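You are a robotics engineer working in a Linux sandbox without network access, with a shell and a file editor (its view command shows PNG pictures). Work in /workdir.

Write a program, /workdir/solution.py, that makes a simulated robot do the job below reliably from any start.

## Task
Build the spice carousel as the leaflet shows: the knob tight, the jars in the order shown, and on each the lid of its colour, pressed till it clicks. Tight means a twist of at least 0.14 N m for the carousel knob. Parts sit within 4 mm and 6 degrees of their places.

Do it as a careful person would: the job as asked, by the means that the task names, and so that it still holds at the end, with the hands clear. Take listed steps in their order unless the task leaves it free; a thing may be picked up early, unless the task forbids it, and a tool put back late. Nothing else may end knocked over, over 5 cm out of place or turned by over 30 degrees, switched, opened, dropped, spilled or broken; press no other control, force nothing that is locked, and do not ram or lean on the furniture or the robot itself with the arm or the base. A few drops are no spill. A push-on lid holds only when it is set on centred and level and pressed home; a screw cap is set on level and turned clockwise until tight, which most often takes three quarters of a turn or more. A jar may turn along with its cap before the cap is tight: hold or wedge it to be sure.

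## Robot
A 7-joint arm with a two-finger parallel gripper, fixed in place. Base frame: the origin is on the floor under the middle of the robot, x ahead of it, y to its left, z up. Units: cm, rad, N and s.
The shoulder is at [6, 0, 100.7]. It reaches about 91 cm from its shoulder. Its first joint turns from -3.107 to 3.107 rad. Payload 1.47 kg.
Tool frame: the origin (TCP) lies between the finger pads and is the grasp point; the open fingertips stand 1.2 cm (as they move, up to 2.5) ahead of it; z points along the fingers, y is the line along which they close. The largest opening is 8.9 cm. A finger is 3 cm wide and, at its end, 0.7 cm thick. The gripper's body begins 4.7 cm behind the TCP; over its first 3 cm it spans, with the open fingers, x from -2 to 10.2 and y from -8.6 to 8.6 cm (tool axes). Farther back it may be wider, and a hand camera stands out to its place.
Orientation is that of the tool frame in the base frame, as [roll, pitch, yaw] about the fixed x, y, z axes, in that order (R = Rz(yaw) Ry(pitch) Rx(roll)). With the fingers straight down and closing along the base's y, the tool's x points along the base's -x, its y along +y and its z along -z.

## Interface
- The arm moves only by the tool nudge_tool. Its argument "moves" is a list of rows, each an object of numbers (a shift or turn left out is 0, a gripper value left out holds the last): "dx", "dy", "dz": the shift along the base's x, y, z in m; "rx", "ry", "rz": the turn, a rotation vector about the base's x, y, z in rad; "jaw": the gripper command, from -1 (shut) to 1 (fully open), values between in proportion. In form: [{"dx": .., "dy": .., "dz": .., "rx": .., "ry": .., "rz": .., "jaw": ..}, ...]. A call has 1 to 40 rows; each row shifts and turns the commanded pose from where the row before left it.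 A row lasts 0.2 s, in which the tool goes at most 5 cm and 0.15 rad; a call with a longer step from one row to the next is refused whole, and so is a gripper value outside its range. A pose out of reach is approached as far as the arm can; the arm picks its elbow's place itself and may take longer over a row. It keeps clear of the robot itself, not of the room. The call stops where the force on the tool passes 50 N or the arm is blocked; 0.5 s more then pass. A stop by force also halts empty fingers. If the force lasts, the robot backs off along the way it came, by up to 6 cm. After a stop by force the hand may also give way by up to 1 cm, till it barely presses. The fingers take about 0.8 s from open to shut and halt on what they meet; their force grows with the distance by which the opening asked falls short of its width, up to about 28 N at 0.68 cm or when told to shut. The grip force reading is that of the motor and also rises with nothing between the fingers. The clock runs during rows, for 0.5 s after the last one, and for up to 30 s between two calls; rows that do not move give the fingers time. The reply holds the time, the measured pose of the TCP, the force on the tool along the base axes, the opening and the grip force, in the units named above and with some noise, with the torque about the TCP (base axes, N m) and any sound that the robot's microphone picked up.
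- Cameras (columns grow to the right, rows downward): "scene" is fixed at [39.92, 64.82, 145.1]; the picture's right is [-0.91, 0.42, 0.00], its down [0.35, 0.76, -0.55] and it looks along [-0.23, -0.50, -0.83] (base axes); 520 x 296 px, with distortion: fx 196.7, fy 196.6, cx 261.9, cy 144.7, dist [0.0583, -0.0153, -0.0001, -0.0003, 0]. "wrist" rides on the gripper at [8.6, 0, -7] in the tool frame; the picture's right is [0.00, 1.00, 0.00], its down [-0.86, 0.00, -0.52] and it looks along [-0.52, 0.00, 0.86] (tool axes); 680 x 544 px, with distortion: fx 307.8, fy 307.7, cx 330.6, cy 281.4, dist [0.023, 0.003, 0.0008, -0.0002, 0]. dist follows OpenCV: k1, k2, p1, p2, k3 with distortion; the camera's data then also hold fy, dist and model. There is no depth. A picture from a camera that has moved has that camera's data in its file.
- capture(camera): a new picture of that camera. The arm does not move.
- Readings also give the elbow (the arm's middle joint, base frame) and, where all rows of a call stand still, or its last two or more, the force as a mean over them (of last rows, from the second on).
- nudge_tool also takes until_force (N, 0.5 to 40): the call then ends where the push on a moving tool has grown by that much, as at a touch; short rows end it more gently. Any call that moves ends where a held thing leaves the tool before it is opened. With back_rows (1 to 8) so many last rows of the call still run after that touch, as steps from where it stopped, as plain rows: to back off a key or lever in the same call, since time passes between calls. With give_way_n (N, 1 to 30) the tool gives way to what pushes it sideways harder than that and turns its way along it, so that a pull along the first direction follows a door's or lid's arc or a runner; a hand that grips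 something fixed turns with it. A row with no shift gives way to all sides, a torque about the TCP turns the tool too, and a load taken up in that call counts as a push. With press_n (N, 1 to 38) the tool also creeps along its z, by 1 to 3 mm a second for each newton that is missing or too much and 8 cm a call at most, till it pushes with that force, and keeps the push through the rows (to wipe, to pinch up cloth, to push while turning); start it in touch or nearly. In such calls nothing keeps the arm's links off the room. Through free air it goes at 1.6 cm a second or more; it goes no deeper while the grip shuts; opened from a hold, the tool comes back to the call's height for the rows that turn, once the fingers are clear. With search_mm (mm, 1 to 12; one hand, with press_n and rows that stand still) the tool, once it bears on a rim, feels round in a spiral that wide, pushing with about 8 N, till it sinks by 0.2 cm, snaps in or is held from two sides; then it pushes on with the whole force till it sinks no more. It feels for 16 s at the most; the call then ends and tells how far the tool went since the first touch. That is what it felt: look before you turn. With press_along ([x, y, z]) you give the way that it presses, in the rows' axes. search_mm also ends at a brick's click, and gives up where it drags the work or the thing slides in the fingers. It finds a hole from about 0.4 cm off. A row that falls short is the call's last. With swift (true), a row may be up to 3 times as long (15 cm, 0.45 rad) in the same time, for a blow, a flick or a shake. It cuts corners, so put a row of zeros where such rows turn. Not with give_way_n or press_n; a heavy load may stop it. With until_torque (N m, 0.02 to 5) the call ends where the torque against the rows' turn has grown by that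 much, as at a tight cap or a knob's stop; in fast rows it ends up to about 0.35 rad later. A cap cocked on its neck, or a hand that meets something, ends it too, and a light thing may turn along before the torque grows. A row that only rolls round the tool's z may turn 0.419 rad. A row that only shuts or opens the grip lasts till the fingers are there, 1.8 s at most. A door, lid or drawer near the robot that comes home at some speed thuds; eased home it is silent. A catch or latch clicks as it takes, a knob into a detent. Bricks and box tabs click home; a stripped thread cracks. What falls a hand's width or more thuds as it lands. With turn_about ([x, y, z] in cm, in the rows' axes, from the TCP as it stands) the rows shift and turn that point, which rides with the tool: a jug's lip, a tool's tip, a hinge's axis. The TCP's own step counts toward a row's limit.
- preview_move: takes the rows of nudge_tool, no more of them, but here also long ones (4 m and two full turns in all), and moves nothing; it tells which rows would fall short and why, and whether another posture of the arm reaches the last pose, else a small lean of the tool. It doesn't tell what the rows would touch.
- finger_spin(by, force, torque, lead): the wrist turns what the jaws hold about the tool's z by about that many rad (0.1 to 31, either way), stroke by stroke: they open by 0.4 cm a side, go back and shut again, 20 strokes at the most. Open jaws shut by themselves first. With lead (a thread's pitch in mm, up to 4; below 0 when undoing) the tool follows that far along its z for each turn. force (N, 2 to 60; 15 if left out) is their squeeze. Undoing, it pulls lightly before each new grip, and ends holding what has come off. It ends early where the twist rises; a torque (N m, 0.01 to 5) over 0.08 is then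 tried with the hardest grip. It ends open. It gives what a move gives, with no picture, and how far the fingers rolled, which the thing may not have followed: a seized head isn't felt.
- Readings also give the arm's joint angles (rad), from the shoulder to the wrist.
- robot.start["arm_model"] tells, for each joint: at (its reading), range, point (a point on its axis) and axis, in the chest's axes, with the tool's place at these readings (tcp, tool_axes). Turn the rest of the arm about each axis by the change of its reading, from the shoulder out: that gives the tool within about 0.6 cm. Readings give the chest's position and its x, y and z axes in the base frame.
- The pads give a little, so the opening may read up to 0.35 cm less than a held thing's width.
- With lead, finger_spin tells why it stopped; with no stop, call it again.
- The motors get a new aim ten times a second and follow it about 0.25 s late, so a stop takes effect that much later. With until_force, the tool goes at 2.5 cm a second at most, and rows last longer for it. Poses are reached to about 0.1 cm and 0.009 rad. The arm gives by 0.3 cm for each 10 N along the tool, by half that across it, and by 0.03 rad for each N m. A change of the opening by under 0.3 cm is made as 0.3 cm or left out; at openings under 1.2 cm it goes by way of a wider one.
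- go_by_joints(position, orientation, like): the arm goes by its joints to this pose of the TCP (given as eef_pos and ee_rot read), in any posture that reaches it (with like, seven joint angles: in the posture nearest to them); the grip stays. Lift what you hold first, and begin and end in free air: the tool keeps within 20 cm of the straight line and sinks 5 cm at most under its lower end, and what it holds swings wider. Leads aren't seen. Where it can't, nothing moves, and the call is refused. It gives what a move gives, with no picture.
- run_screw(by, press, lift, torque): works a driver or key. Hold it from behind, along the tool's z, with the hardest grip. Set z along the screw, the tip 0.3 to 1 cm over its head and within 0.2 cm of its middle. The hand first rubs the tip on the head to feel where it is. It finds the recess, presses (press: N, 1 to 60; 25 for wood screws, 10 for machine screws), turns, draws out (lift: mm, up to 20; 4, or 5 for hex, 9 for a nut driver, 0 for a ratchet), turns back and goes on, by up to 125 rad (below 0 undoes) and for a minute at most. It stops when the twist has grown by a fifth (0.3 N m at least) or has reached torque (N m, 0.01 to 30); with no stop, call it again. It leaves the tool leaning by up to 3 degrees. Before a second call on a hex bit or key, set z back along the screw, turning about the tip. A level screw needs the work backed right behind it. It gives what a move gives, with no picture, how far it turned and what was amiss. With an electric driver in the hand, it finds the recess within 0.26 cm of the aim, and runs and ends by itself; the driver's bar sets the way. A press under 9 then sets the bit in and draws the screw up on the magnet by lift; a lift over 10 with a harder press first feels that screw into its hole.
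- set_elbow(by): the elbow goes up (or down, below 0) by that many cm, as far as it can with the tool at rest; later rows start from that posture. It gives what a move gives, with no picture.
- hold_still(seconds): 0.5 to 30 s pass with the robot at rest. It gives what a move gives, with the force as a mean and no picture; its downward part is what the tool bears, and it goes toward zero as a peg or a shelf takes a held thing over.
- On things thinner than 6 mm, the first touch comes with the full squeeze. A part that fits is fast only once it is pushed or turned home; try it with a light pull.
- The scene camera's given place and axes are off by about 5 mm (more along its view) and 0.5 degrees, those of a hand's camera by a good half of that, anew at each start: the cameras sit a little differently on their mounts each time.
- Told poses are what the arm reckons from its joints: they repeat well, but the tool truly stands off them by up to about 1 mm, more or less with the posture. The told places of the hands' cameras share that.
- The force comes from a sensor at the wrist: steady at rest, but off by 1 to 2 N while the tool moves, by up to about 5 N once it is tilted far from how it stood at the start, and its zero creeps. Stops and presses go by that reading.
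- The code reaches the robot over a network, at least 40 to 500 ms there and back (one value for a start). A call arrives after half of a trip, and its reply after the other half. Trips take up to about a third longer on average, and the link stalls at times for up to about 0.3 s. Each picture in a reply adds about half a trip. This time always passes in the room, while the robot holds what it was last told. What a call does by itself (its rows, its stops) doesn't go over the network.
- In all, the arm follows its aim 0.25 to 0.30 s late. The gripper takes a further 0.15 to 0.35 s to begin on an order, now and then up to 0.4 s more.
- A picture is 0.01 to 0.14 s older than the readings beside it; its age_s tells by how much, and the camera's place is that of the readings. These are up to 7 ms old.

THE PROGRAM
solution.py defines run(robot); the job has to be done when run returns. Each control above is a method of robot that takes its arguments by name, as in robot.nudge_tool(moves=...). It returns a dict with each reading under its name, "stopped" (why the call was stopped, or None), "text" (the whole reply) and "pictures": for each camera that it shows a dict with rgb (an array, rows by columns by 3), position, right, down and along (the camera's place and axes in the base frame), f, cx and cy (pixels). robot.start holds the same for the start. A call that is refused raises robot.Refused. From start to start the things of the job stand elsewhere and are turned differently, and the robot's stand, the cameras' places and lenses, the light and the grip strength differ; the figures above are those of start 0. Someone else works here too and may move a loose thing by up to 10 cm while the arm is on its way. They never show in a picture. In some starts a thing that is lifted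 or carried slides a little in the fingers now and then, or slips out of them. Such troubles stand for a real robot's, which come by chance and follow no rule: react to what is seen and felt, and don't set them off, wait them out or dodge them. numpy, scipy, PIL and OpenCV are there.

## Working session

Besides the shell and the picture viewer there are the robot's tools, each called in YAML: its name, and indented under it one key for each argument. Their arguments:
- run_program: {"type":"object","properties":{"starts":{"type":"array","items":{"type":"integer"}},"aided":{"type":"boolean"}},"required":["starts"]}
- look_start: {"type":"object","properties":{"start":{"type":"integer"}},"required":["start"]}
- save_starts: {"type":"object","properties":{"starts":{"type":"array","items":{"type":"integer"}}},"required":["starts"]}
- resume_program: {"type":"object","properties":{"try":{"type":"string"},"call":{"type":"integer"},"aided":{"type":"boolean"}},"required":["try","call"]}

Start 0 reads:
t: 0.0
eef_pos: [-0.64, 38.08, 109.17]
ee_rot: [3.142, 0.0, 3.142]
ft_force: [0.0, 0.0, 0.0]
ft_torque: [0.0, 0.0, 0.0]
width: 8.89
grip_force: 0.0
joint angles: [1.723, -0.307, 0.017, 1.997, 0.005, 1.452, -1.403]
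elbow: [6.51, -3.81, 130.19]
chest position: [-0.0, 0.01, 100.71]
chest axes: [[1.0, 0.0004, 0.0], [-0.0004, 1.0, 0.0], [0.0, 0.0, 1.0]]
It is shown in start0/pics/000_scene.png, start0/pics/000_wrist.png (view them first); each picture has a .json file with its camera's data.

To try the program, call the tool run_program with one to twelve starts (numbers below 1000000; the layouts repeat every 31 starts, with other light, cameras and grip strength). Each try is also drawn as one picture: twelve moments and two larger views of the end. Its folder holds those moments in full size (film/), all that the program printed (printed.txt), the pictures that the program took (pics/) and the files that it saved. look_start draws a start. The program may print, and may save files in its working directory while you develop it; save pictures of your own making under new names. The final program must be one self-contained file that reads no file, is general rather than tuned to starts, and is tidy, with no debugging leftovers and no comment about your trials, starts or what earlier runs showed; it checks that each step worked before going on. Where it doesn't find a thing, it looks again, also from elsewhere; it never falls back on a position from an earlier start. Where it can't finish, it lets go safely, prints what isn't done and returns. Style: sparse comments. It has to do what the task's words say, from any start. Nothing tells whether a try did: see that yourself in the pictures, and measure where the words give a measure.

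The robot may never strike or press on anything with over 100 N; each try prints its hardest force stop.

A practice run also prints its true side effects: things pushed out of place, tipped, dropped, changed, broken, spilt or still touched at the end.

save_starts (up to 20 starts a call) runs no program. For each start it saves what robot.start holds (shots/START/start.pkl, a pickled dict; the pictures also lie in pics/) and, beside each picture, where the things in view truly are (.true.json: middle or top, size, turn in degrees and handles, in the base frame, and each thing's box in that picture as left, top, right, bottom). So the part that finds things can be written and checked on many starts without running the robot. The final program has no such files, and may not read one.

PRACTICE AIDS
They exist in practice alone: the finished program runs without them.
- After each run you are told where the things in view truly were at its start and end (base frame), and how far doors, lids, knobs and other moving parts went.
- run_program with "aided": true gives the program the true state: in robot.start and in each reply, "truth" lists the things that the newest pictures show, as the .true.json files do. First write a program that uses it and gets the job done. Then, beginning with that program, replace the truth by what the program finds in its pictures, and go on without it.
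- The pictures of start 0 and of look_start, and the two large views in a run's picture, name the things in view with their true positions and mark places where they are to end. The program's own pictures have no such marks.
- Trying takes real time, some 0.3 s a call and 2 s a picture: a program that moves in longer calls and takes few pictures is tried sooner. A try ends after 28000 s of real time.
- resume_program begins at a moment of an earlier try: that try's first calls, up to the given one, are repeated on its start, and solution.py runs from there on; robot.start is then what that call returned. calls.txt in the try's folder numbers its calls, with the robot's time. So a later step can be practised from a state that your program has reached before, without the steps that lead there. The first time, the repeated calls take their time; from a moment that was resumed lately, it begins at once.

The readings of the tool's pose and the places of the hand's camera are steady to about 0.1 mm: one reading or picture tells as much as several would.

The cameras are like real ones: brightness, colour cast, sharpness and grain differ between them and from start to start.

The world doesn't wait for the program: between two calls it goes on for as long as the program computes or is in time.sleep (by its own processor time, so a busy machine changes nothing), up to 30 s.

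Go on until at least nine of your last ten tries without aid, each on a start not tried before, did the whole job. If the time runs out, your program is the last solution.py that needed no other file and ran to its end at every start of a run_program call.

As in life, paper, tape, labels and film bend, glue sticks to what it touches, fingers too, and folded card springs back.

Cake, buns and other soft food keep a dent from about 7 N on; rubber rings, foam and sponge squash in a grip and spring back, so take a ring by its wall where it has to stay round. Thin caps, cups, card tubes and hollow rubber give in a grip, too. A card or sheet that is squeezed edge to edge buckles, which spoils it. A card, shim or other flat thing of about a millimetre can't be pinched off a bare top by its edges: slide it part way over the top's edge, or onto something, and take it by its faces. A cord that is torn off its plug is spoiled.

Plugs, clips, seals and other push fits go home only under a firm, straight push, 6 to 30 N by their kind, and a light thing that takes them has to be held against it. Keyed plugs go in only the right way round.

```bash
cd /workdir; ls -laR . | head -50; cat start0/pics/*.json; nproc; python3 -c "import cv2, scipy, numpy; print(cv2.__version__, scipy.__version__, numpy.__version__)"
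```

```text
.:
total 16
drwxr-xr-x  4 agent agent 4096 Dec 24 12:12 .
drwxr-xr-x 22 root  root  4096 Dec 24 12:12 ..
drwxr-xr-x  2 agent agent 4096 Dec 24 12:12 pics
drwxr-xr-x  3 agent agent 4096 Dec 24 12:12 start0

./pics:
total 8
drwxr-xr-x 2 agent agent 4096 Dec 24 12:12 .
drwxr-xr-x 4 agent agent 4096 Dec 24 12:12 ..

./start0:
total 12
drwxr-xr-x 3 agent agent 4096 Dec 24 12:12 .
drwxr-xr-x 4 agent agent 4096 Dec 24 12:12 ..
drwxr-xr-x 2 agent agent 4096 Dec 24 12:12 pics

./start0/pics:
total 712
drwxr-xr-x 2 agent agent   4096 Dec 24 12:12 .
drwxr-xr-x 3 agent agent   4096 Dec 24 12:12 ..
-rw-r--r-- 1 agent agent    275 Jan  1  1970 000_scene.json
-rw-r--r-- 1 agent agent 257348 Jan  1  1970 000_scene.png
-rw-r--r-- 1 agent agent    269 Jan  1  1970 000_wrist.json
-rw-r--r-- 1 agent agent 453608 Jan  1  1970 000_wrist.png
{"position": [39.92, 64.82, 145.1], "right": [-0.9069, 0.4213, 0.0], "down": [0.3512, 0.7561, -0.5522], "along": [-0.2326, -0.5008, -0.8337], "f": 196.7, "cx": 261.9, "cy": 144.7, "fy": 196.6, "dist": [0.0583, -0.0153, -0.0001, -0.0003, 0], "model": "radial", "age_s": 0.093}{"position": [-9.31, 38.11, 116.1], "right": [0.0018, 1.0, 0.0002], "down": [0.8562, -0.0016, 0.5167], "along": [0.5167, -0.0007, -0.8562], "f": 307.8, "cx": 330.6, "cy": 281.4, "fy": 307.7, "dist": [0.023, 0.003, 0.0008, -0.0002, 0], "model": "radial", "age_s": 0.108}2
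4.12.0 1.16.1 2.3.5
```

View /workdir/start0/pics/000_scene.png

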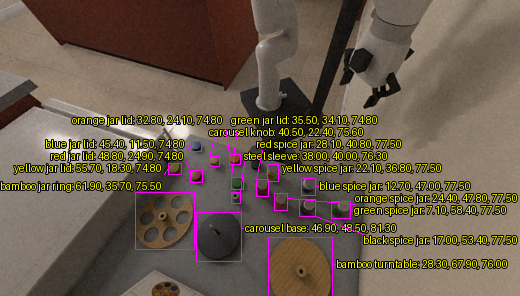

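View /workdir/start0/pics/000_wrist.png

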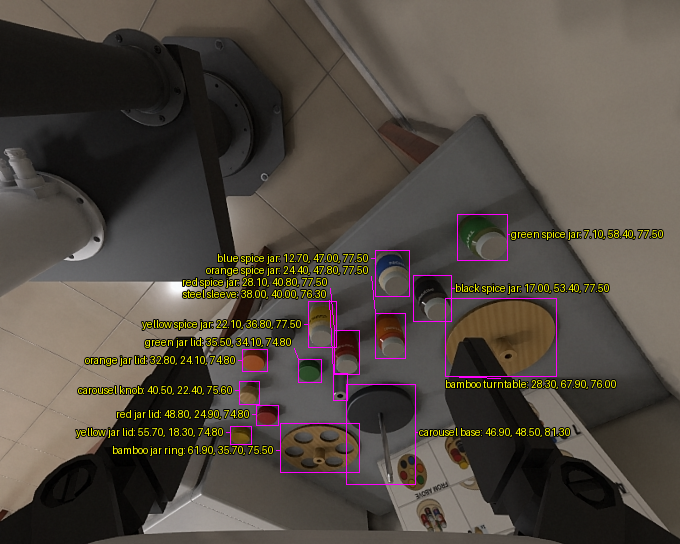

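save_starts:
  starts: [0,1,2,3,4,5,6,7,8,9,10,11,12,13,14,15]

```text
shots/0: start.pkl, pics/000_scene.true.json, pics/000_wrist.true.json
shots/1: start.pkl, pics/000_scene.true.json, pics/000_wrist.true.json
shots/2: start.pkl, pics/000_scene.true.json, pics/000_wrist.true.json
shots/3: start.pkl, pics/000_scene.true.json, pics/000_wrist.true.json
shots/4: start.pkl, pics/000_scene.true.json, pics/000_wrist.true.json
shots/5: start.pkl, pics/000_scene.true.json, pics/000_wrist.true.json
shots/6: start.pkl, pics/000_scene.true.json, pics/000_wrist.true.json
shots/7: start.pkl, pics/000_scene.true.json, pics/000_wrist.true.json
shots/8: start.pkl, pics/000_scene.true.json, pics/000_wrist.true.json
shots/9: start.pkl, pics/000_scene.true.json, pics/000_wrist.true.json
shots/10: start.pkl, pics/000_scene.true.json, pics/000_wrist.true.json
shots/11: start.pkl, pics/000_scene.true.json, pics/000_wrist.true.json
shots/12: start.pkl, pics/000_scene.true.json, pics/000_wrist.true.json
shots/13: start.pkl, pics/000_scene.true.json, pics/000_wrist.true.json
shots/14: start.pkl, pics/000_scene.true.json, pics/000_wrist.true.json
shots/15: start.pkl, pics/000_scene.true.json, pics/000_wrist.true.json
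```

look_start:
  start: 1

```text
t: 0.0
eef_pos: [43.38, 31.18, 101.71]
ee_rot: [-3.141, 0.0, 3.142]
ft_force: [0.0, 0.0, 0.0]
ft_torque: [0.0, 0.0, 0.0]
width: 8.89
grip_force: 0.0
joint angles: [0.66, 0.03, 0.037, 1.862, -0.002, 1.25, -2.445]
elbow: [10.69, 3.91, 129.81]
chest position: [0.0, -0.01, 100.69]
chest axes: [[1.0, 0.0, 0.0], [0.0, 1.0, 0.0], [0.0, 0.0, 1.0]]
pictures: runs/002_start1/pics/000_scene.png, runs/002_start1/pics/000_wrist.png
```

```bash
cd /workdir; cat shots/0/pics/000_wrist.true.json; echo; python3 -c "
import pickle
d=pickle.load(open('shots/0/start.pkl','rb'))
for k,v in d.items():
    if k=='pictures':
        for c,p in v.items(): print(c,{a:(b if a!='rgb' else b.shape) for a,b in p.items()})
    else: print(k,repr(v))
"; ls shots/0/pics
```

```text
{"time_s": 0.0, "things": [{"name": "carousel base", "centre": [46.9, 48.5, 81.3], "size": [14.0, 14.0, 14.7], "yaw": 135.0, "tilt": 0, "foot_top_z": [74.0, 88.7], "box": [346, 384, 415, 484]}, {"name": "bamboo turntable", "centre": [28.3, 67.9, 76.0], "size": [18.2, 18.2, 4.0], "yaw": 24.0, "tilt": 0, "foot_top_z": [74.0, 78.0], "box": [445, 298, 556, 376]}, {"name": "bamboo jar ring", "centre": [61.9, 35.7, 75.5], "size": [18.2, 17.9, 3.0], "yaw": 36.0, "tilt": 0, "foot_top_z": [74.0, 77.0], "box": [280, 423, 359, 472]}, {"name": "steel sleeve", "centre": [38.0, 40.0, 76.3], "size": [2.4, 2.4, 4.6], "yaw": -135.0, "tilt": 0, "foot_top_z": [74.0, 78.6], "box": [333, 373, 347, 400]}, {"name": "red spice jar", "centre": [28.1, 40.8, 77.5], "size": [4.2, 4.2, 7.0], "yaw": -70.0, "tilt": 0, "foot_top_z": [74.0, 81.0], "box": [334, 330, 359, 374]}, {"name": "yellow spice jar", "centre": [22.1, 36.8, 77.5], "size": [4.2, 4.2, 7.0], "yaw": -59.0, "tilt": 0, "foot_top_z": [74.0, 81.0], "box": [308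, 301, 336, 347]}, {"name": "green spice jar", "centre": [7.1, 58.4, 77.5], "size": [4.2, 4.2, 7.0], "yaw": 14.0, "tilt": 0, "foot_top_z": [74.0, 81.0], "box": [457, 214, 507, 260]}, {"name": "orange spice jar", "centre": [24.4, 47.8, 77.5], "size": [4.2, 4.2, 7.0], "yaw": 75.0, "tilt": 0, "foot_top_z": [74.0, 81.0], "box": [375, 313, 405, 358]}, {"name": "blue spice jar", "centre": [12.7, 47.0, 77.5], "size": [4.2, 4.2, 7.0], "yaw": -118.0, "tilt": 0, "foot_top_z": [74.0, 81.0], "box": [375, 250, 409, 296]}, {"name": "black spice jar", "centre": [17.0, 53.4, 77.5], "size": [4.2, 4.2, 7.0], "yaw": -32.0, "tilt": 0, "foot_top_z": [74.0, 81.0], "box": [413, 275, 451, 321]}, {"name": "carousel knob", "centre": [40.5, 22.4, 75.6], "size": [3.6, 3.6, 3.2], "yaw": -33.0, "tilt": 0, "foot_top_z": [74.0, 77.2], "box": [239, 381, 259, 404]}, {"name": "red jar lid", "centre": [48.8, 24.9, 74.8], "size": [4.2, 4.2, 1.7], "yaw": -13.0, "tilt": 0, "foot_top_z": [74.0, 75.7], "box": [256, 405, 278, 425]}, {"name": "yellow jar lid", "centre": [55.7, 18.3, 74.8], "size": [4.2, 4.2, 1.7], "yaw": 4.0, "tilt": 0, "foot_top_z": [74.0, 75.7], "box": [230, 426, 251, 444]}, {"name": "green jar lid", "centre": [35.5, 34.1, 74.8], "size": [4.2, 4.2, 1.7], "yaw": 69.0, "tilt": 0, "foot_top_z": [74.0, 75.7], "box": [298, 359, 321, 382]}, {"name": "orange jar lid", "centre": [32.8, 24.1, 74.8], "size": [4.2, 4.2, 1.7], "yaw": 0.0, "tilt": 0, "foot_top_z": [74.0, 75.7], "box": [242, 349, 267, 371]}, {"name": "blue jar lid", "centre": [45.4, 11.5, 74.8], "size": [4.2, 4.2, 1.7], "yaw": -23.0, "tilt": 0, "foot_top_z": [74.0, 75.7]}]}
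stopped None
text 't: 0.0\neef_pos: [-0.64, 38.08, 109.17]\nee_rot: [3.142, 0.0, 3.142]\nft_force: [0.0, 0.0, 0.0]\nft_torque: [0.0, 0.0, 0.0]\nwidth: 8.89\ngrip_force: 0.0\njoint angles: [1.723, -0.307, 0.017, 1.997, 0.005, 1.452, -1.403]\nelbow: [6.51, -3.81, 130.19]\nchest position: [-0.0, 0.01, 100.71]\nchest axes: [[1.0, 0.0004, 0.0], [-0.0004, 1.0, 0.0], [0.0, 0.0, 1.0]]'
t 0.0
eef_pos [-0.64, 38.08, 109.17]
ee_rot [3.142, 0.0, 3.142]
ft_force [0.0, 0.0, 0.0]
ft_torque [0.0, 0.0, 0.0]
width 8.89
grip_force 0.0
joint angles [1.723, -0.307, 0.017, 1.997, 0.005, 1.452, -1.403]
elbow [6.51, -3.81, 130.19]
chest position [-0.0, 0.01, 100.71]
chest axes [[1.0, 0.0004, 0.0], [-0.0004, 1.0, 0.0], [0.0, 0.0, 1.0]]
scene {'position': array([ 39.92,  64.82, 145.1 ]), 'right': array([-0.9069,  0.4213,  0.    ]), 'down': array([ 0.3512,  0.7561, -0.5522]), 'along': array([-0.2326, -0.5008, -0.8337]), 'f': 196.7, 'cx': 261.9, 'cy': 144.7, 'fy': 196.6, 'dist': array([ 0.0583, -0.0153, -0.0001, -0.0003,  0.    ]), 'model': 'radial', 'age_s': 0.093, 'rgb': (296, 520, 3)}
wrist {'position': array([ -9.31,  38.11, 116.1 ]), 'right': array([1.8e-03, 1.0e+00, 2.0e-04]), 'down': array([ 0.8562, -0.0016,  0.5167]), 'along': array([ 5.167e-01, -7.000e-04, -8.562e-01]), 'f': 307.8, 'cx': 330.6, 'cy': 281.4, 'fy': 307.7, 'dist': array([ 0.023 ,  0.003 ,  0.0008, -0.0002,  0.    ]), 'model': 'radial', 'age_s': 0.108, 'rgb': (544, 680, 3)}
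arm_model {'at': [1.72316, -0.30788, 0.01676, 1.99735, 0.00489, 1.45229, -1.40255], 'range': [[-3.05433, 3.05433], [-2.02458, 2.05949], [-3.05433, 3.05433], [-0.05236, 3.15905], [-3.05433, 3.05433], [-1.65806, 3.10669], [-3.05433, 3.05433]], 'point': [[6.0, 0.0, 0.0], [6.0, 0.0, 0.0], [7.35, -8.77, 27.92], [6.5, -3.84, 29.51], [0.63, 30.59, 33.15], [0.63, 30.59, 33.15], [-0.64, 38.08, 23.45]], 'axis': [[0.0, 0.0, 1.0], [-0.9884, -0.1517, 0.0], [0.046, -0.2995, 0.953], [-0.9859, -0.1675, -0.0051], [-0.1658, 0.979, -0.1185], [-0.986, -0.167, -0.0002], [0.0003, -0.0003, -1.0]], 'slides': [False, False, False, False, False, False, False], 'tcp': [-0.63, 38.07, 8.47], 'tool_axes': [[-1.0, 0.0005, -0.0003], [0.0005, 1.0, -0.0003], [0.0003, -0.0003, -1.0]]}
000_scene.json
000_scene.png
000_scene.true.json
000_wrist.json
000_wrist.png
000_wrist.true.json
```

View /workdir/runs/002_start1/pics/000_scene.png

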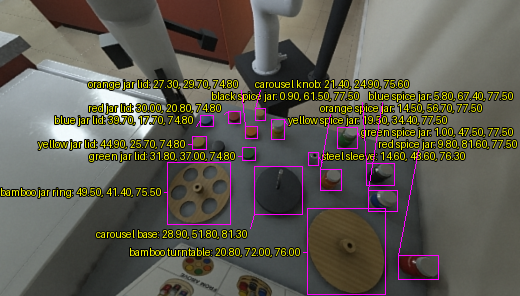

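View /workdir/runs/002_start1/pics/000_wrist.png

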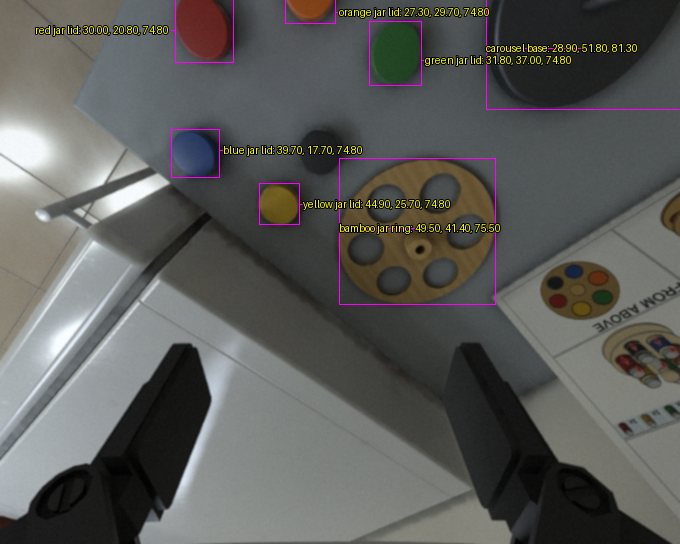

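save_starts:
  starts: [16,17,18,19,20,21,22,23,24,25,26,27,28,29,30,31,32,33]

```text
shots/16: start.pkl, pics/000_scene.true.json, pics/000_wrist.true.json
shots/17: start.pkl, pics/000_scene.true.json, pics/000_wrist.true.json
shots/18: start.pkl, pics/000_scene.true.json, pics/000_wrist.true.json
shots/19: start.pkl, pics/000_scene.true.json, pics/000_wrist.true.json
shots/20: start.pkl, pics/000_scene.true.json, pics/000_wrist.true.json
shots/21: start.pkl, pics/000_scene.true.json, pics/000_wrist.true.json
shots/22: start.pkl, pics/000_scene.true.json, pics/000_wrist.true.json
shots/23: start.pkl, pics/000_scene.true.json, pics/000_wrist.true.json
shots/24: start.pkl, pics/000_scene.true.json, pics/000_wrist.true.json
shots/25: start.pkl, pics/000_scene.true.json, pics/000_wrist.true.json
shots/26: start.pkl, pics/000_scene.true.json, pics/000_wrist.true.json
shots/27: start.pkl, pics/000_scene.true.json, pics/000_wrist.true.json
shots/28: start.pkl, pics/000_scene.true.json, pics/000_wrist.true.json
shots/29: start.pkl, pics/000_scene.true.json, pics/000_wrist.true.json
shots/30: start.pkl, pics/000_scene.true.json, pics/000_wrist.true.json
shots/31: start.pkl, pics/000_scene.true.json, pics/000_wrist.true.json
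shots/32: start.pkl, pics/000_scene.true.json, pics/000_wrist.true.json
shots/33: start.pkl, pics/000_scene.true.json, pics/000_wrist.true.json
```

```bash
cd /workdir; mkdir -p tmp; cat > tmp/mont.py <<'E'
import pickle, numpy as np, cv2, json
ims=[];ims2=[]
for s in range(16):
    d=pickle.load(open(f'shots/{s}/start.pkl','rb'))
    a=d['pictures']['scene']['rgb'][:,:,::-1].copy()
    b=d['pictures']['wrist']['rgb'][:,:,::-1].copy()
    print(s,a.shape,b.shape,d['eef_pos'],d['ee_rot'],d['pictures']['scene']['position'],d['pictures']['scene']['f'],d['pictures']['wrist']['f'])
    cv2.putText(a,str(s),(5,20),0,0.7,(0,255,255),2)
    ims.append(cv2.resize(a,(520,296)))
cv2.imwrite('tmp/m.png',np.vstack([np.hstack(ims[i*3:i*3+3]) for i in range(5)]))
E
python3 tmp/mont.py
```

```text
0 (296, 520, 3) (544, 680, 3) [-0.64, 38.08, 109.17] [3.142, 0.0, 3.142] [ 39.92  64.82 145.1 ] 196.7 307.8
1 (296, 520, 3) (544, 680, 3) [43.38, 31.18, 101.71] [-3.141, 0.0, 3.142] [ 39.91  64.84 129.09] 187.7 307.8
2 (296, 520, 3) (544, 680, 3) [37.7, 35.79, 102.85] [-3.142, 0.002, -3.14] [ 39.96  64.97 145.05] 229.3 307.8
3 (296, 520, 3) (544, 680, 3) [47.31, 21.9, 102.14] [-3.142, -0.002, 3.141] [ 22.18 -49.79 145.17] 231.8 307.8
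4 (296, 520, 3) (544, 680, 3) [-1.69, 41.6, 105.52] [-3.141, 0.0, -3.141] [ 39.83  64.94 145.1 ] 160.2 307.8
5 (296, 520, 3) (544, 680, 3) [18.61, 40.56, 98.37] [-3.142, 0.0, 3.141] [ 39.99  64.94 145.85] 182.5 307.8
6 (296, 520, 3) (544, 680, 3) [41.89, 24.6, 105.43] [3.141, 0.002, 3.142] [  5.31 -64.88 129.27] 186.1 307.8
7 (296, 520, 3) (544, 680, 3) [46.93, -25.48, 99.24] [3.141, 0.0, 3.142] [ 22.1  -49.8  129.12] 221.8 307.8
8 (296, 520, 3) (544, 680, 3) [31.5, 31.42, 99.86] [3.142, 0.0, 3.141] [ 22.06  64.92 145.86] 226.4 307.8
9 (296, 520, 3) (544, 680, 3) [43.87, 28.06, 102.6] [-3.141, 0.0, 3.141] [ 22.22 -49.86 145.17] 211.1 307.8
10 (296, 520, 3) (544, 680, 3) [44.03, 0.65, 108.37] [-3.14, 0.0, 3.14] [ 21.98 -64.74 145.16] 238.0 307.8
11 (296, 520, 3) (544, 680, 3) [38.63, 25.5, 108.98] [-3.141, 0.002, 3.142] [ 21.99  64.79 129.11] 160.2 307.8
12 (296, 520, 3) (544, 680, 3) [3.48, 46.89, 105.08] [3.142, 0.0, -3.141] [ 22.05  64.95 145.05] 220.8 307.8
13 (296, 520, 3) (544, 680, 3) [37.0, 12.81, 107.25] [-3.14, 0.0, -3.14] [ 22.2  -49.84 145.16] 190.8 307.8
14 (296, 520, 3) (544, 680, 3) [21.2, 39.92, 103.96] [3.142, 0.0, 3.142] [ 21.97  64.86 129.08] 170.9 307.8
15 (296, 520, 3) (544, 680, 3) [40.9, 21.71, 104.72] [-3.141, 0.002, 3.14] [ 39.93  64.79 129.12] 167.9 307.8
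```

View /workdir/tmp/m.png

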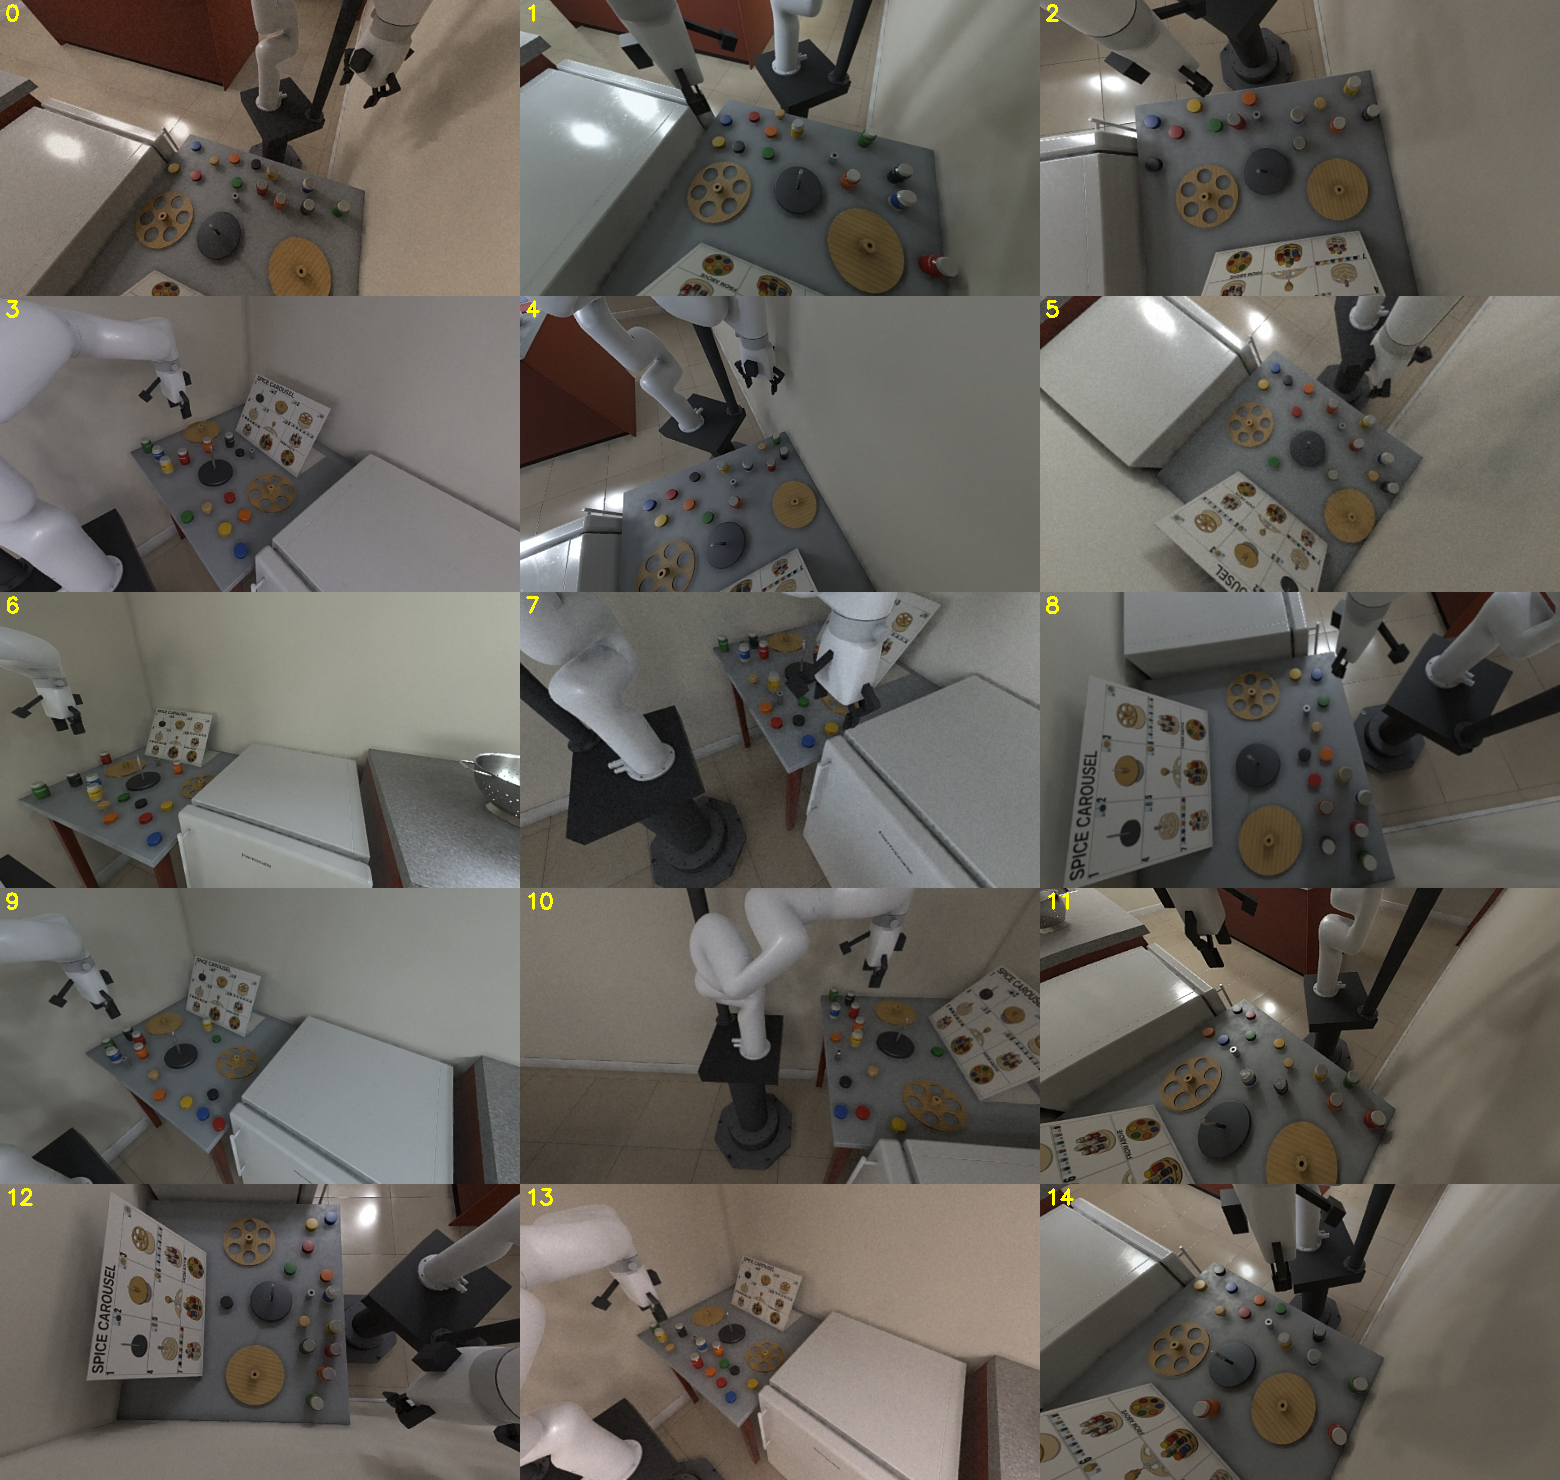

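```bash
cd /workdir; cat > tmp/lay.py <<'E'
import pickle, numpy as np, cv2, json
for s in range(34):
    d=pickle.load(open(f'shots/{s}/start.pkl','rb'))
    T={}
    for c in ('scene','wrist'):
        for t in json.load(open(f'shots/{s}/pics/000_{c}.true.json'))['things']: T[t['name']]=t
    def g(n): 
        return (T[n]['centre'][:2] if n in T else None)
    print(s,'eef',d['eef_pos'],'chest',d['chest position'][2],'q',d['joint angles'][0],d['joint angles'][6],'base',g('carousel base'),T.get('carousel base',{}).get('yaw'),T.get('carousel base',{}).get('foot_top_z'),'tt',g('bamboo turntable'),'ring',g('bamboo jar ring'),len(T))
    if s<34:
        names=set(T)
        extra=[n for n in names if not any(k in n for k in('jar','carousel','bamboo','sleeve'))]
        if extra: print('    ',[(n,T[n]) for n in extra])
sizes={}
for s in range(34):
    for c in ('scene','wrist'):
        for t in json.load(open(f'shots/{s}/pics/000_{c}.true.json'))['things']: sizes.setdefault(t['name'],set()).add((tuple(t['size']),tuple(t['foot_top_z']),t['tilt']))
for k,v in sizes.items(): print(k,v)
E
python3 tmp/lay.py; python3 -c "import matplotlib; print(matplotlib.__version__)"; pip list 2>/dev/null
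```

```text
0 eef [-0.64, 38.08, 109.17] chest 100.71 q 1.723 -1.403 base [46.9, 48.5] 135.0 [74.0, 88.7] tt [28.3, 67.9] ring [61.9, 35.7] 16
1 eef [43.38, 31.18, 101.71] chest 100.69 q 0.66 -2.445 base [28.9, 51.8] -27.0 [74.0, 88.7] tt [20.8, 72.0] ring [49.5, 41.4] 16
2 eef [37.7, 35.79, 102.85] chest 100.7 q 0.803 -2.297 base [45.8, 55.7] -45.0 [74.0, 88.7] tt [37.5, 76.3] ring [61.8, 45.8] 16
3 eef [47.31, 21.9, 102.14] chest 100.69 q 0.482 -2.655 base [51.4, 12.0] -9.0 [74.0, 88.7] tt [61.8, 40.9] ring [61.8, -10.0] 16
4 eef [-1.69, 41.6, 105.52] chest 100.7 q 1.751 -1.389 base [47.9, 45.9] 42.0 [74.0, 88.7] tt [26.1, 65.2] ring [61.5, 31.2] 16
5 eef [18.61, 40.56, 98.37] chest 100.71 q 1.251 -1.874 base [37.1, 55.0] -47.0 [74.0, 88.7] tt [24.6, 81.1] ring [58.7, 42.8] 16
6 eef [41.89, 24.6, 105.43] chest 100.71 q 0.649 -2.532 base [56.8, 17.0] -90.0 [74.0, 88.7] tt [62.6, 37.4] ring [64.1, -10.9] 16
7 eef [46.93, -25.48, 99.24] chest 100.7 q -0.532 2.585 base [66.5, 17.2] -113.0 [74.0, 88.7] tt [73.0, 43.0] ring [73.7, -3.6] 16
8 eef [31.5, 31.42, 99.86] chest 100.71 q 0.876 -2.255 base [40.1, 63.3] -19.0 [74.0, 88.7] tt [24.1, 78.4] ring [56.4, 44.9] 16
9 eef [43.87, 28.06, 102.6] chest 100.71 q 0.637 -2.505 base [56.6, 16.6] 25.0 [74.0, 88.7] tt [67.4, 42.4] ring [67.8, -6.1] 16
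10 eef [44.03, 0.65, 108.37] chest 100.71 q 1.388 -2.571 base [62.5, 4.8] -87.0 [74.0, 88.7] tt [68.3, 26.0] ring [67.6, -20.9] 16
11 eef [38.63, 25.5, 108.98] chest 100.68 q 0.723 -2.468 base [43.9, 57.6] -134.0 [74.0, 88.7] tt [22.8, 67.0] ring [58.0, 42.9] 16
12 eef [3.48, 46.89, 105.08] chest 100.71 q 1.616 -1.517 base [37.0, 46.6] -135.0 [74.0, 88.7] tt [23.3, 66.9] ring [58.1, 36.9] 16
13 eef [37.0, 12.81, 107.25] chest 100.7 q 1.201 -2.412 base [64.8, 15.5] -75.0 [74.0, 88.7] tt [67.0, 37.9] ring [64.0, -8.2] 16
14 eef [21.2, 39.92, 103.96] chest 100.7 q 1.201 -1.936 base [40.6, 48.4] -43.0 [74.0, 88.7] tt [27.2, 63.4] ring [57.3, 39.0] 16
15 eef [40.9, 21.71, 104.72] chest 100.7 q 1.03 -2.489 base [41.2, 54.2] -49.0 [74.0, 88.7] tt [27.6, 75.5] ring [60.9, 44.4] 16
16 eef [9.12, 45.59, 105.08] chest 100.69 q 1.482 -1.641 base [39.2, 60.8] 132.0 [74.0, 88.7] tt [19.6, 76.4] ring [65.4, 45.1] 16
17 eef [31.56, 40.33, 98.42] chest 100.69 q 0.962 -2.135 base [42.7, 58.3] -168.0 [74.0, 88.7] tt [25.7, 75.1] ring [57.8, 43.7] 16
18 eef [45.65, 7.52, 99.34] chest 100.71 q 1.611 -2.389 base [40.4, 48.8] 46.0 [74.0, 88.7] tt [23.4, 70.4] ring [59.9, 39.7] 16
19 eef [5.83, 39.05, 102.87] chest 100.7 q 1.543 -1.574 base [39.2, 57.2] -42.0 [74.0, 88.7] tt [21.8, 82.5] ring [58.1, 46.8] 16
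20 eef [35.81, -11.36, 108.78] chest 100.71 q -0.536 2.709 base [75.9, 6.2] 170.0 [74.0, 88.7] tt [73.0, 27.7] ring [76.5, -13.8] 16
21 eef [23.46, 31.37, 98.35] chest 100.7 q 1.056 -2.079 base [51.6, 7.3] -92.0 [74.0, 88.7] tt [52.8, 25.8] ring [62.2, -17.2] 16
22 eef [27.78, 34.98, 99.94] chest 100.7 q 0.99 -2.133 base [42.6, 59.5] -48.0 [74.0, 88.7] tt [27.3, 81.5] ring [59.3, 45.1] 16
23 eef [39.67, 33.95, 103.97] chest 100.71 q 0.791 -2.351 base [61.8, 17.0] -90.0 [74.0, 88.7] tt [66.7, 42.5] ring [65.1, -8.6] 16
24 eef [43.89, 8.25, 106.77] chest 100.71 q 1.522 -2.433 base [66.9, 2.4] -8.0 [74.0, 88.7] tt [70.7, 21.8] ring [71.4, -17.1] 16
25 eef [39.34, 24.34, 108.09] chest 100.71 q 0.766 -2.487 base [73.2, 14.7] 170.0 [74.0, 88.7] tt [73.7, 41.7] ring [72.8, -6.3] 16
26 eef [40.23, 9.86, 105.16] chest 100.69 q 1.22 -2.484 base [48.1, 11.1] 8.0 [74.0, 88.7] tt [61.4, 37.5] ring [63.8, -11.8] 16
27 eef [36.26, 13.37, 102.97] chest 100.69 q 1.161 -2.398 base [66.8, 17.0] -90.0 [74.0, 88.7] tt [71.4, 37.5] ring [69.5, -4.2] 16
28 eef [45.41, 9.12, 103.96] chest 100.71 q 1.641 -2.381 base [45.0, 57.2] -143.0 [74.0, 88.7] tt [31.2, 75.4] ring [63.9, 40.9] 16
29 eef [43.96, 26.87, 103.02] chest 100.7 q 0.613 -2.525 base [47.5, 53.7] -43.0 [74.0, 88.7] tt [38.1, 70.9] ring [64.4, 42.2] 16
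30 eef [3.37, 44.78, 109.06] chest 100.71 q 1.606 -1.515 base [42.2, 54.7] 34.0 [74.0, 88.7] tt [34.0, 78.7] ring [62.7, 39.1] 16
31 eef [32.63, 35.06, 106.91] chest 100.7 q 0.908 -2.222 base [46.9, 48.5] 135.0 [74.0, 88.7] tt [28.3, 67.9] ring [61.9, 35.7] 16
32 eef [-8.43, 37.33, 101.75] chest 100.71 q 1.913 -1.208 base [28.9, 51.8] -27.0 [74.0, 88.7] tt [20.8, 72.0] ring [49.5, 41.4] 16
33 eef [10.14, 49.89, 100.47] chest 100.7 q 1.484 -1.651 base [45.8, 55.7] -45.0 [74.0, 88.7] tt [37.5, 76.3] ring [61.8, 45.8] 16
carousel base {((14.0, 14.0, 14.7), (74.0, 88.7), 0)}
bamboo turntable {((18.2, 18.2, 4.0), (74.0, 78.0), 0)}
bamboo jar ring {((18.2, 17.9, 3.0), (74.0, 77.0), 0)}
steel sleeve {((2.4, 2.4, 4.6), (74.0, 78.6), 0)}
red spice jar {((4.2, 4.2, 7.0), (74.0, 81.0), 0)}
yellow spice jar {((4.2, 4.2, 7.0), (74.0, 81.0), 0)}
green spice jar {((4.2, 4.2, 7.0), (74.0, 81.0), 0)}
orange spice jar {((4.2, 4.2, 7.0), (74.0, 81.0), 0)}
blue spice jar {((4.2, 4.2, 7.0), (74.0, 81.0), 0)}
black spice jar {((4.2, 4.2, 7.0), (74.0, 81.0), 0)}
carousel knob {((3.6, 3.6, 3.2), (74.0, 77.2), 0)}
red jar lid {((4.2, 4.2, 1.7), (74.0, 75.7), 0)}
yellow jar lid {((4.2, 4.2, 1.7), (74.0, 75.7), 0)}
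green jar lid {((4.2, 4.2, 1.7), (74.0, 75.7), 0)}
orange jar lid {((4.2, 4.2, 1.7), (74.0, 75.7), 0)}
blue jar lid {((4.2, 4.2, 1.7), (74.0, 75.7), 0)}Traceback (most recent call last):
  File "<string>", line 1, in <module>
    import matplotlib; print(matplotlib.__version__)
    ^^^^^^^^^^^^^^^^^
ModuleNotFoundError: No module named 'matplotlib'
```

```bash
cd /workdir; cat > solution.py <<'E'
import numpy as np, cv2, pickle
from scipy.spatial.transform import Rotation as Rot

DOWN = np.diag([-1.0, 1.0, -1.0])
def Rz(a): return Rot.from_rotvec([0,0,a]).as_matrix()
def Ry(a): return Rot.from_rotvec([0,a,0]).as_matrix()

class A:
    def __init__(s, robot):
        s.r=robot; s.last=robot.start
        s.p=np.array(s.last['eef_pos']); s.R=Rot.from_euler('xyz',s.last['ee_rot']).as_matrix()
    def go(s,p,R=None,**k):
        R=s.R if R is None else R
        d=np.array(p)-s.p; w=Rot.from_matrix(R@s.R.T).as_rotvec()
        n=int(max(1,np.ceil(np.linalg.norm(d)/4),np.ceil(np.linalg.norm(w)/0.14)))
        row=dict(zip(('dx','dy','dz','rx','ry','rz'),map(float,np.r_[d/100/n,w/n])))
        s.last=s.r.nudge_tool(moves=[row]*n,**k)
        s.p=np.array(p,float); s.R=R
        print(s.last['text'], list(s.last.keys()), list(s.last.get('pictures',{})))
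    def snap(s,name):
        r=s.r.capture(camera='wrist')
        print(r['text'])
        pickle.dump(r,open(name+'.pkl','wb'))

def run(robot):
    a=A(robot)
    a.go([50,12,108],DOWN)
    a.snap('a')
    a.go([62,12,108],Ry(-0.5)@DOWN)
    a.snap('b')
    a.go([72,8,103],Rz(-0.1)@Ry(-0.5)@DOWN)
    a.snap('c')
E
```

```text
(no output)
```

run_program:
  starts: [3]
  aided: true

```text
start 3: the program ran to its end; ended at 6 s after 6 calls; force stops 0; side effects: none; picture: runs/004_start3/film.png
truly, at the start (base frame, cm): carousel base middle [51.4, 12.0, 81.3], turned -9.0 degrees; bamboo turntable middle [61.8, 40.9, 76.0], turned 170.0 degrees; bamboo jar ring middle [61.8, -10.0, 75.5], turned -90.0 degrees; steel sleeve middle [68.7, 9.4, 76.3], turned -164.0 degrees; red spice jar middle [45.3, 26.6, 77.5], turned 127.0 degrees; yellow spice jar middle [37.8, 26.6, 77.5], turned -76.0 degrees; green spice jar middle [36.6, 44.3, 77.5], turned 20.0 degrees; orange spice jar middle [56.9, 26.2, 77.5], turned -167.0 degrees; blue spice jar middle [38.1, 35.3, 77.5], turned 136.0 degrees; black spice jar middle [66.2, 22.7, 77.5], turned 19.0 degrees; carousel knob middle [39.7, -1.4, 75.6], turned 57.0 degrees; red jar lid middle [48.3, -2.3, 74.8], turned -78.0 degrees; yellow jar lid middle [40.1, -11.5, 74.8], turned 108.0 degrees; green jar lid middle [33.1, 0.9, 74.8], turned 8.0 degrees; orange jar lid middle [47.9, -11.9, 74.8], turned -46.0 degrees; blue jar lid middle [39.7, -20.4, 74.8], turned -85.0 degrees
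truly, at the end (base frame, cm): carousel base middle [51.4, 12.0, 81.3], turned -9.0 degrees; bamboo turntable middle [61.8, 40.9, 76.0], turned 170.0 degrees; bamboo jar ring middle [61.8, -10.0, 75.5], turned -90.0 degrees; steel sleeve middle [68.7, 9.4, 76.3], turned -164.0 degrees; red spice jar middle [45.3, 26.6, 77.5], turned 127.0 degrees; yellow spice jar middle [37.8, 26.6, 77.5], turned -76.0 degrees; green spice jar middle [36.6, 44.3, 77.5], turned 20.0 degrees; orange spice jar middle [56.9, 26.2, 77.5], turned -167.0 degrees; blue spice jar middle [38.1, 35.3, 77.5], turned 136.0 degrees; black spice jar middle [66.2, 22.7, 77.5], turned 19.0 degrees; carousel knob middle [39.7, -1.4, 75.6], turned 57.0 degrees; red jar lid middle [48.3, -2.3, 74.8], turned -78.0 degrees; yellow jar lid middle [40.1, -11.5, 74.8], turned 108.0 degrees; green jar lid middle [33.1, 0.9, 74.8], turned 8.0 degrees; orange jar lid middle [47.9, -11.9, 74.8], turned -46.0 degrees; blue jar lid middle [39.7, -20.4, 74.8], turned -85.0 degrees
t: 1.4
eef_pos: [49.97, 11.98, 108.0]
ee_rot: [3.14, -0.002, -3.14]
ft_force: [0.3, 0.1, -0.1]
ft_torque: [-0.02, 0.04, 0.0]
width: 8.88
grip_force: 0.0
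joint angles: [0.375, -0.079, -0.105, 1.805, -0.007, 1.417, -2.871]
elbow: [8.9, 0.6, 130.28]
joints allow a turn about the tool's z of: [5.934, -0.175]
chest position: [0.01, 0.02, 100.69]
chest axes: [[1.0, 0.0, -0.0001], [0.0, 1.0, 0.0], [0.0001, 0.0, 1.0]] ['stopped', 'text', 't', 'eef_pos', 'ee_rot', 'ft_force', 'ft_torque', 'width', 'grip_force', 'joint angles', 'elbow', "joints allow a turn about the tool's z of", 'chest position', 'chest axes', 'truth', 'pictures'] []
taken
t: 3.6
eef_pos: [61.97, 12.08, 107.97]
ee_rot: [3.141, 0.496, 3.138]
ft_force: [-0.3, 0.1, 0.1]
ft_torque: [-0.01, -0.04, 0.01]
width: 8.88
grip_force: 0.1
joint angles: [0.351, -0.035, -0.101, 1.939, -0.176, 0.763, -2.793]
elbow: [10.12, 0.89, 130.2]
joints allow a turn about the tool's z of: [5.76, -0.175]
chest position: [0.01, 0.02, 100.69]
chest axes: [[1.0, 0.0, 0.0], [0.0, 1.0, 0.0], [0.0, 0.0, 1.0]] ['stopped', 'text', 't', 'eef_pos', 'ee_rot', 'ft_force', 'ft_torque', 'width', 'grip_force', 'joint angles', 'elbow', "joints allow a turn about the tool's z of", 'chest position', 'chest axes', 'truth', 'pictures'] []
taken
t: 5.7
eef_pos: [72.0, 8.01, 103.08]
ee_rot: [3.14, 0.496, 3.042]
ft_force: [-0.2, 0.5, 0.4]
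ft_torque: [-0.05, -0.01, -0.01]
width: 8.88
grip_force: 0.0
joint angles: [0.269, 0.304, -0.138, 1.658, -0.115, 0.703, -2.827]
elbow: [19.4, 2.9, 127.09]
joints allow a turn about the tool's z of: [6.283, -0.349]
chest position: [0.0, 0.02, 100.69]
chest axes: [[1.0, 0.0, 0.0001], [0.0, 1.0, 0.0], [-0.0001, 0.0, 1.0]] ['stopped', 'text', 't', 'eef_pos', 'ee_rot', 'ft_force', 'ft_torque', 'width', 'grip_force', 'joint angles', 'elbow', "joints allow a turn about the tool's z of", 'chest position', 'chest axes', 'truth', 'pictures'] []
taken
```

```bash
cd /workdir; ls -R runs/004_start3 | head -50; cat runs/004_start3/calls.txt | cut -c1-300; python3 -c "
import pickle,cv2,numpy as np
for n in 'abc':
    r=pickle.load(open(f'runs/004_start3/{n}.pkl','rb'))
    print(r.keys()); 
    im=r['pictures']['wrist']['rgb'][::-1,::-1,::-1]
    cv2.imwrite(f'tmp/{n}.png',cv2.resize(im,None,fx=2,fy=2,interpolation=cv2.INTER_CUBIC))
print(r['truth'])
"
```

```text
runs/004_start3:
a.pkl
b.pkl
c.pkl
calls.txt
film
film.png
pics
printed.txt
solution.py

runs/004_start3/film:
00_0s.png
01_0s.png
02_0s.png
03_6s.png
04_6s.png
05_6s.png
06_6s.png
07_6s.png
08_6s.png
09_6s.png
10_6s.png
11_6s.png

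runs/004_start3/pics:
000_scene.json
000_scene.png
000_wrist.json
000_wrist.png
002_wrist.json
002_wrist.png
004_wrist.json
004_wrist.png
007_wrist.json
007_wrist.png
1 1.4 s nudge_tool
2 1.8 s capture
3 3.6 s nudge_tool
4 4.0 s capture
5 5.7 s nudge_tool
6 6.1 s capture
dict_keys(['stopped', 'text', 'taken', 'truth', 'pictures'])
dict_keys(['stopped', 'text', 'taken', 'truth', 'pictures'])
dict_keys(['stopped', 'text', 'taken', 'truth', 'pictures'])
[{'name': 'carousel base', 'centre': [51.4, 12.0, 81.3], 'size': [14.0, 14.0, 14.7], 'yaw': -9.0, 'tilt': 0, 'foot_top_z': [74.0, 88.7]}, {'name': 'bamboo turntable', 'centre': [61.8, 40.9, 76.0], 'size': [18.2, 18.2, 4.0], 'yaw': 170.0, 'tilt': 0, 'foot_top_z': [74.0, 78.0]}, {'name': 'bamboo jar ring', 'centre': [61.8, -10.0, 75.5], 'size': [18.2, 17.9, 3.0], 'yaw': -90.0, 'tilt': 0, 'foot_top_z': [74.0, 77.0]}, {'name': 'steel sleeve', 'centre': [68.7, 9.4, 76.3], 'size': [2.4, 2.4, 4.6], 'yaw': -164.0, 'tilt': 0, 'foot_top_z': [74.0, 78.6]}, {'name': 'red spice jar', 'centre': [45.3, 26.6, 77.5], 'size': [4.2, 4.2, 7.0], 'yaw': 127.0, 'tilt': 0, 'foot_top_z': [74.0, 81.0]}, {'name': 'yellow spice jar', 'centre': [37.8, 26.6, 77.5], 'size': [4.2, 4.2, 7.0], 'yaw': -76.0, 'tilt': 0, 'foot_top_z': [74.0, 81.0]}, {'name': 'green spice jar', 'centre': [36.6, 44.3, 77.5], 'size': [4.2, 4.2, 7.0], 'yaw': 20.0, 'tilt': 0, 'foot_top_z': [74.0, 81.0]}, {'name': 'orange spice jar', 'centre': [56.9, 26.2, 77.5], 'size': [4.2, 4.2, 7.0], 'yaw': -167.0, 'tilt': 0, 'foot_top_z': [74.0, 81.0]}, {'name': 'blue spice jar', 'centre': [38.1, 35.3, 77.5], 'size': [4.2, 4.2, 7.0], 'yaw': 136.0, 'tilt': 0, 'foot_top_z': [74.0, 81.0]}, {'name': 'black spice jar', 'centre': [66.2, 22.7, 77.5], 'size': [4.2, 4.2, 7.0], 'yaw': 19.0, 'tilt': 0, 'foot_top_z':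 [74.0, 81.0]}, {'name': 'carousel knob', 'centre': [39.7, -1.4, 75.6], 'size': [3.6, 3.6, 3.2], 'yaw': 57.0, 'tilt': 0, 'foot_top_z': [74.0, 77.2]}, {'name': 'red jar lid', 'centre': [48.3, -2.3, 74.8], 'size': [4.2, 4.2, 1.7], 'yaw': -78.0, 'tilt': 0, 'foot_top_z': [74.0, 75.7]}, {'name': 'yellow jar lid', 'centre': [40.1, -11.5, 74.8], 'size': [4.2, 4.2, 1.7], 'yaw': 108.0, 'tilt': 0, 'foot_top_z': [74.0, 75.7]}, {'name': 'green jar lid', 'centre': [33.1, 0.9, 74.8], 'size': [4.2, 4.2, 1.7], 'yaw': 8.0, 'tilt': 0, 'foot_top_z': [74.0, 75.7]}, {'name': 'orange jar lid', 'centre': [47.9, -11.9, 74.8], 'size': [4.2, 4.2, 1.7], 'yaw': -46.0, 'tilt': 0, 'foot_top_z': [74.0, 75.7]}, {'name': 'blue jar lid', 'centre': [39.7, -20.4, 74.8], 'size': [4.2, 4.2, 1.7], 'yaw': -85.0, 'tilt': 0, 'foot_top_z': [74.0, 75.7]}]
```

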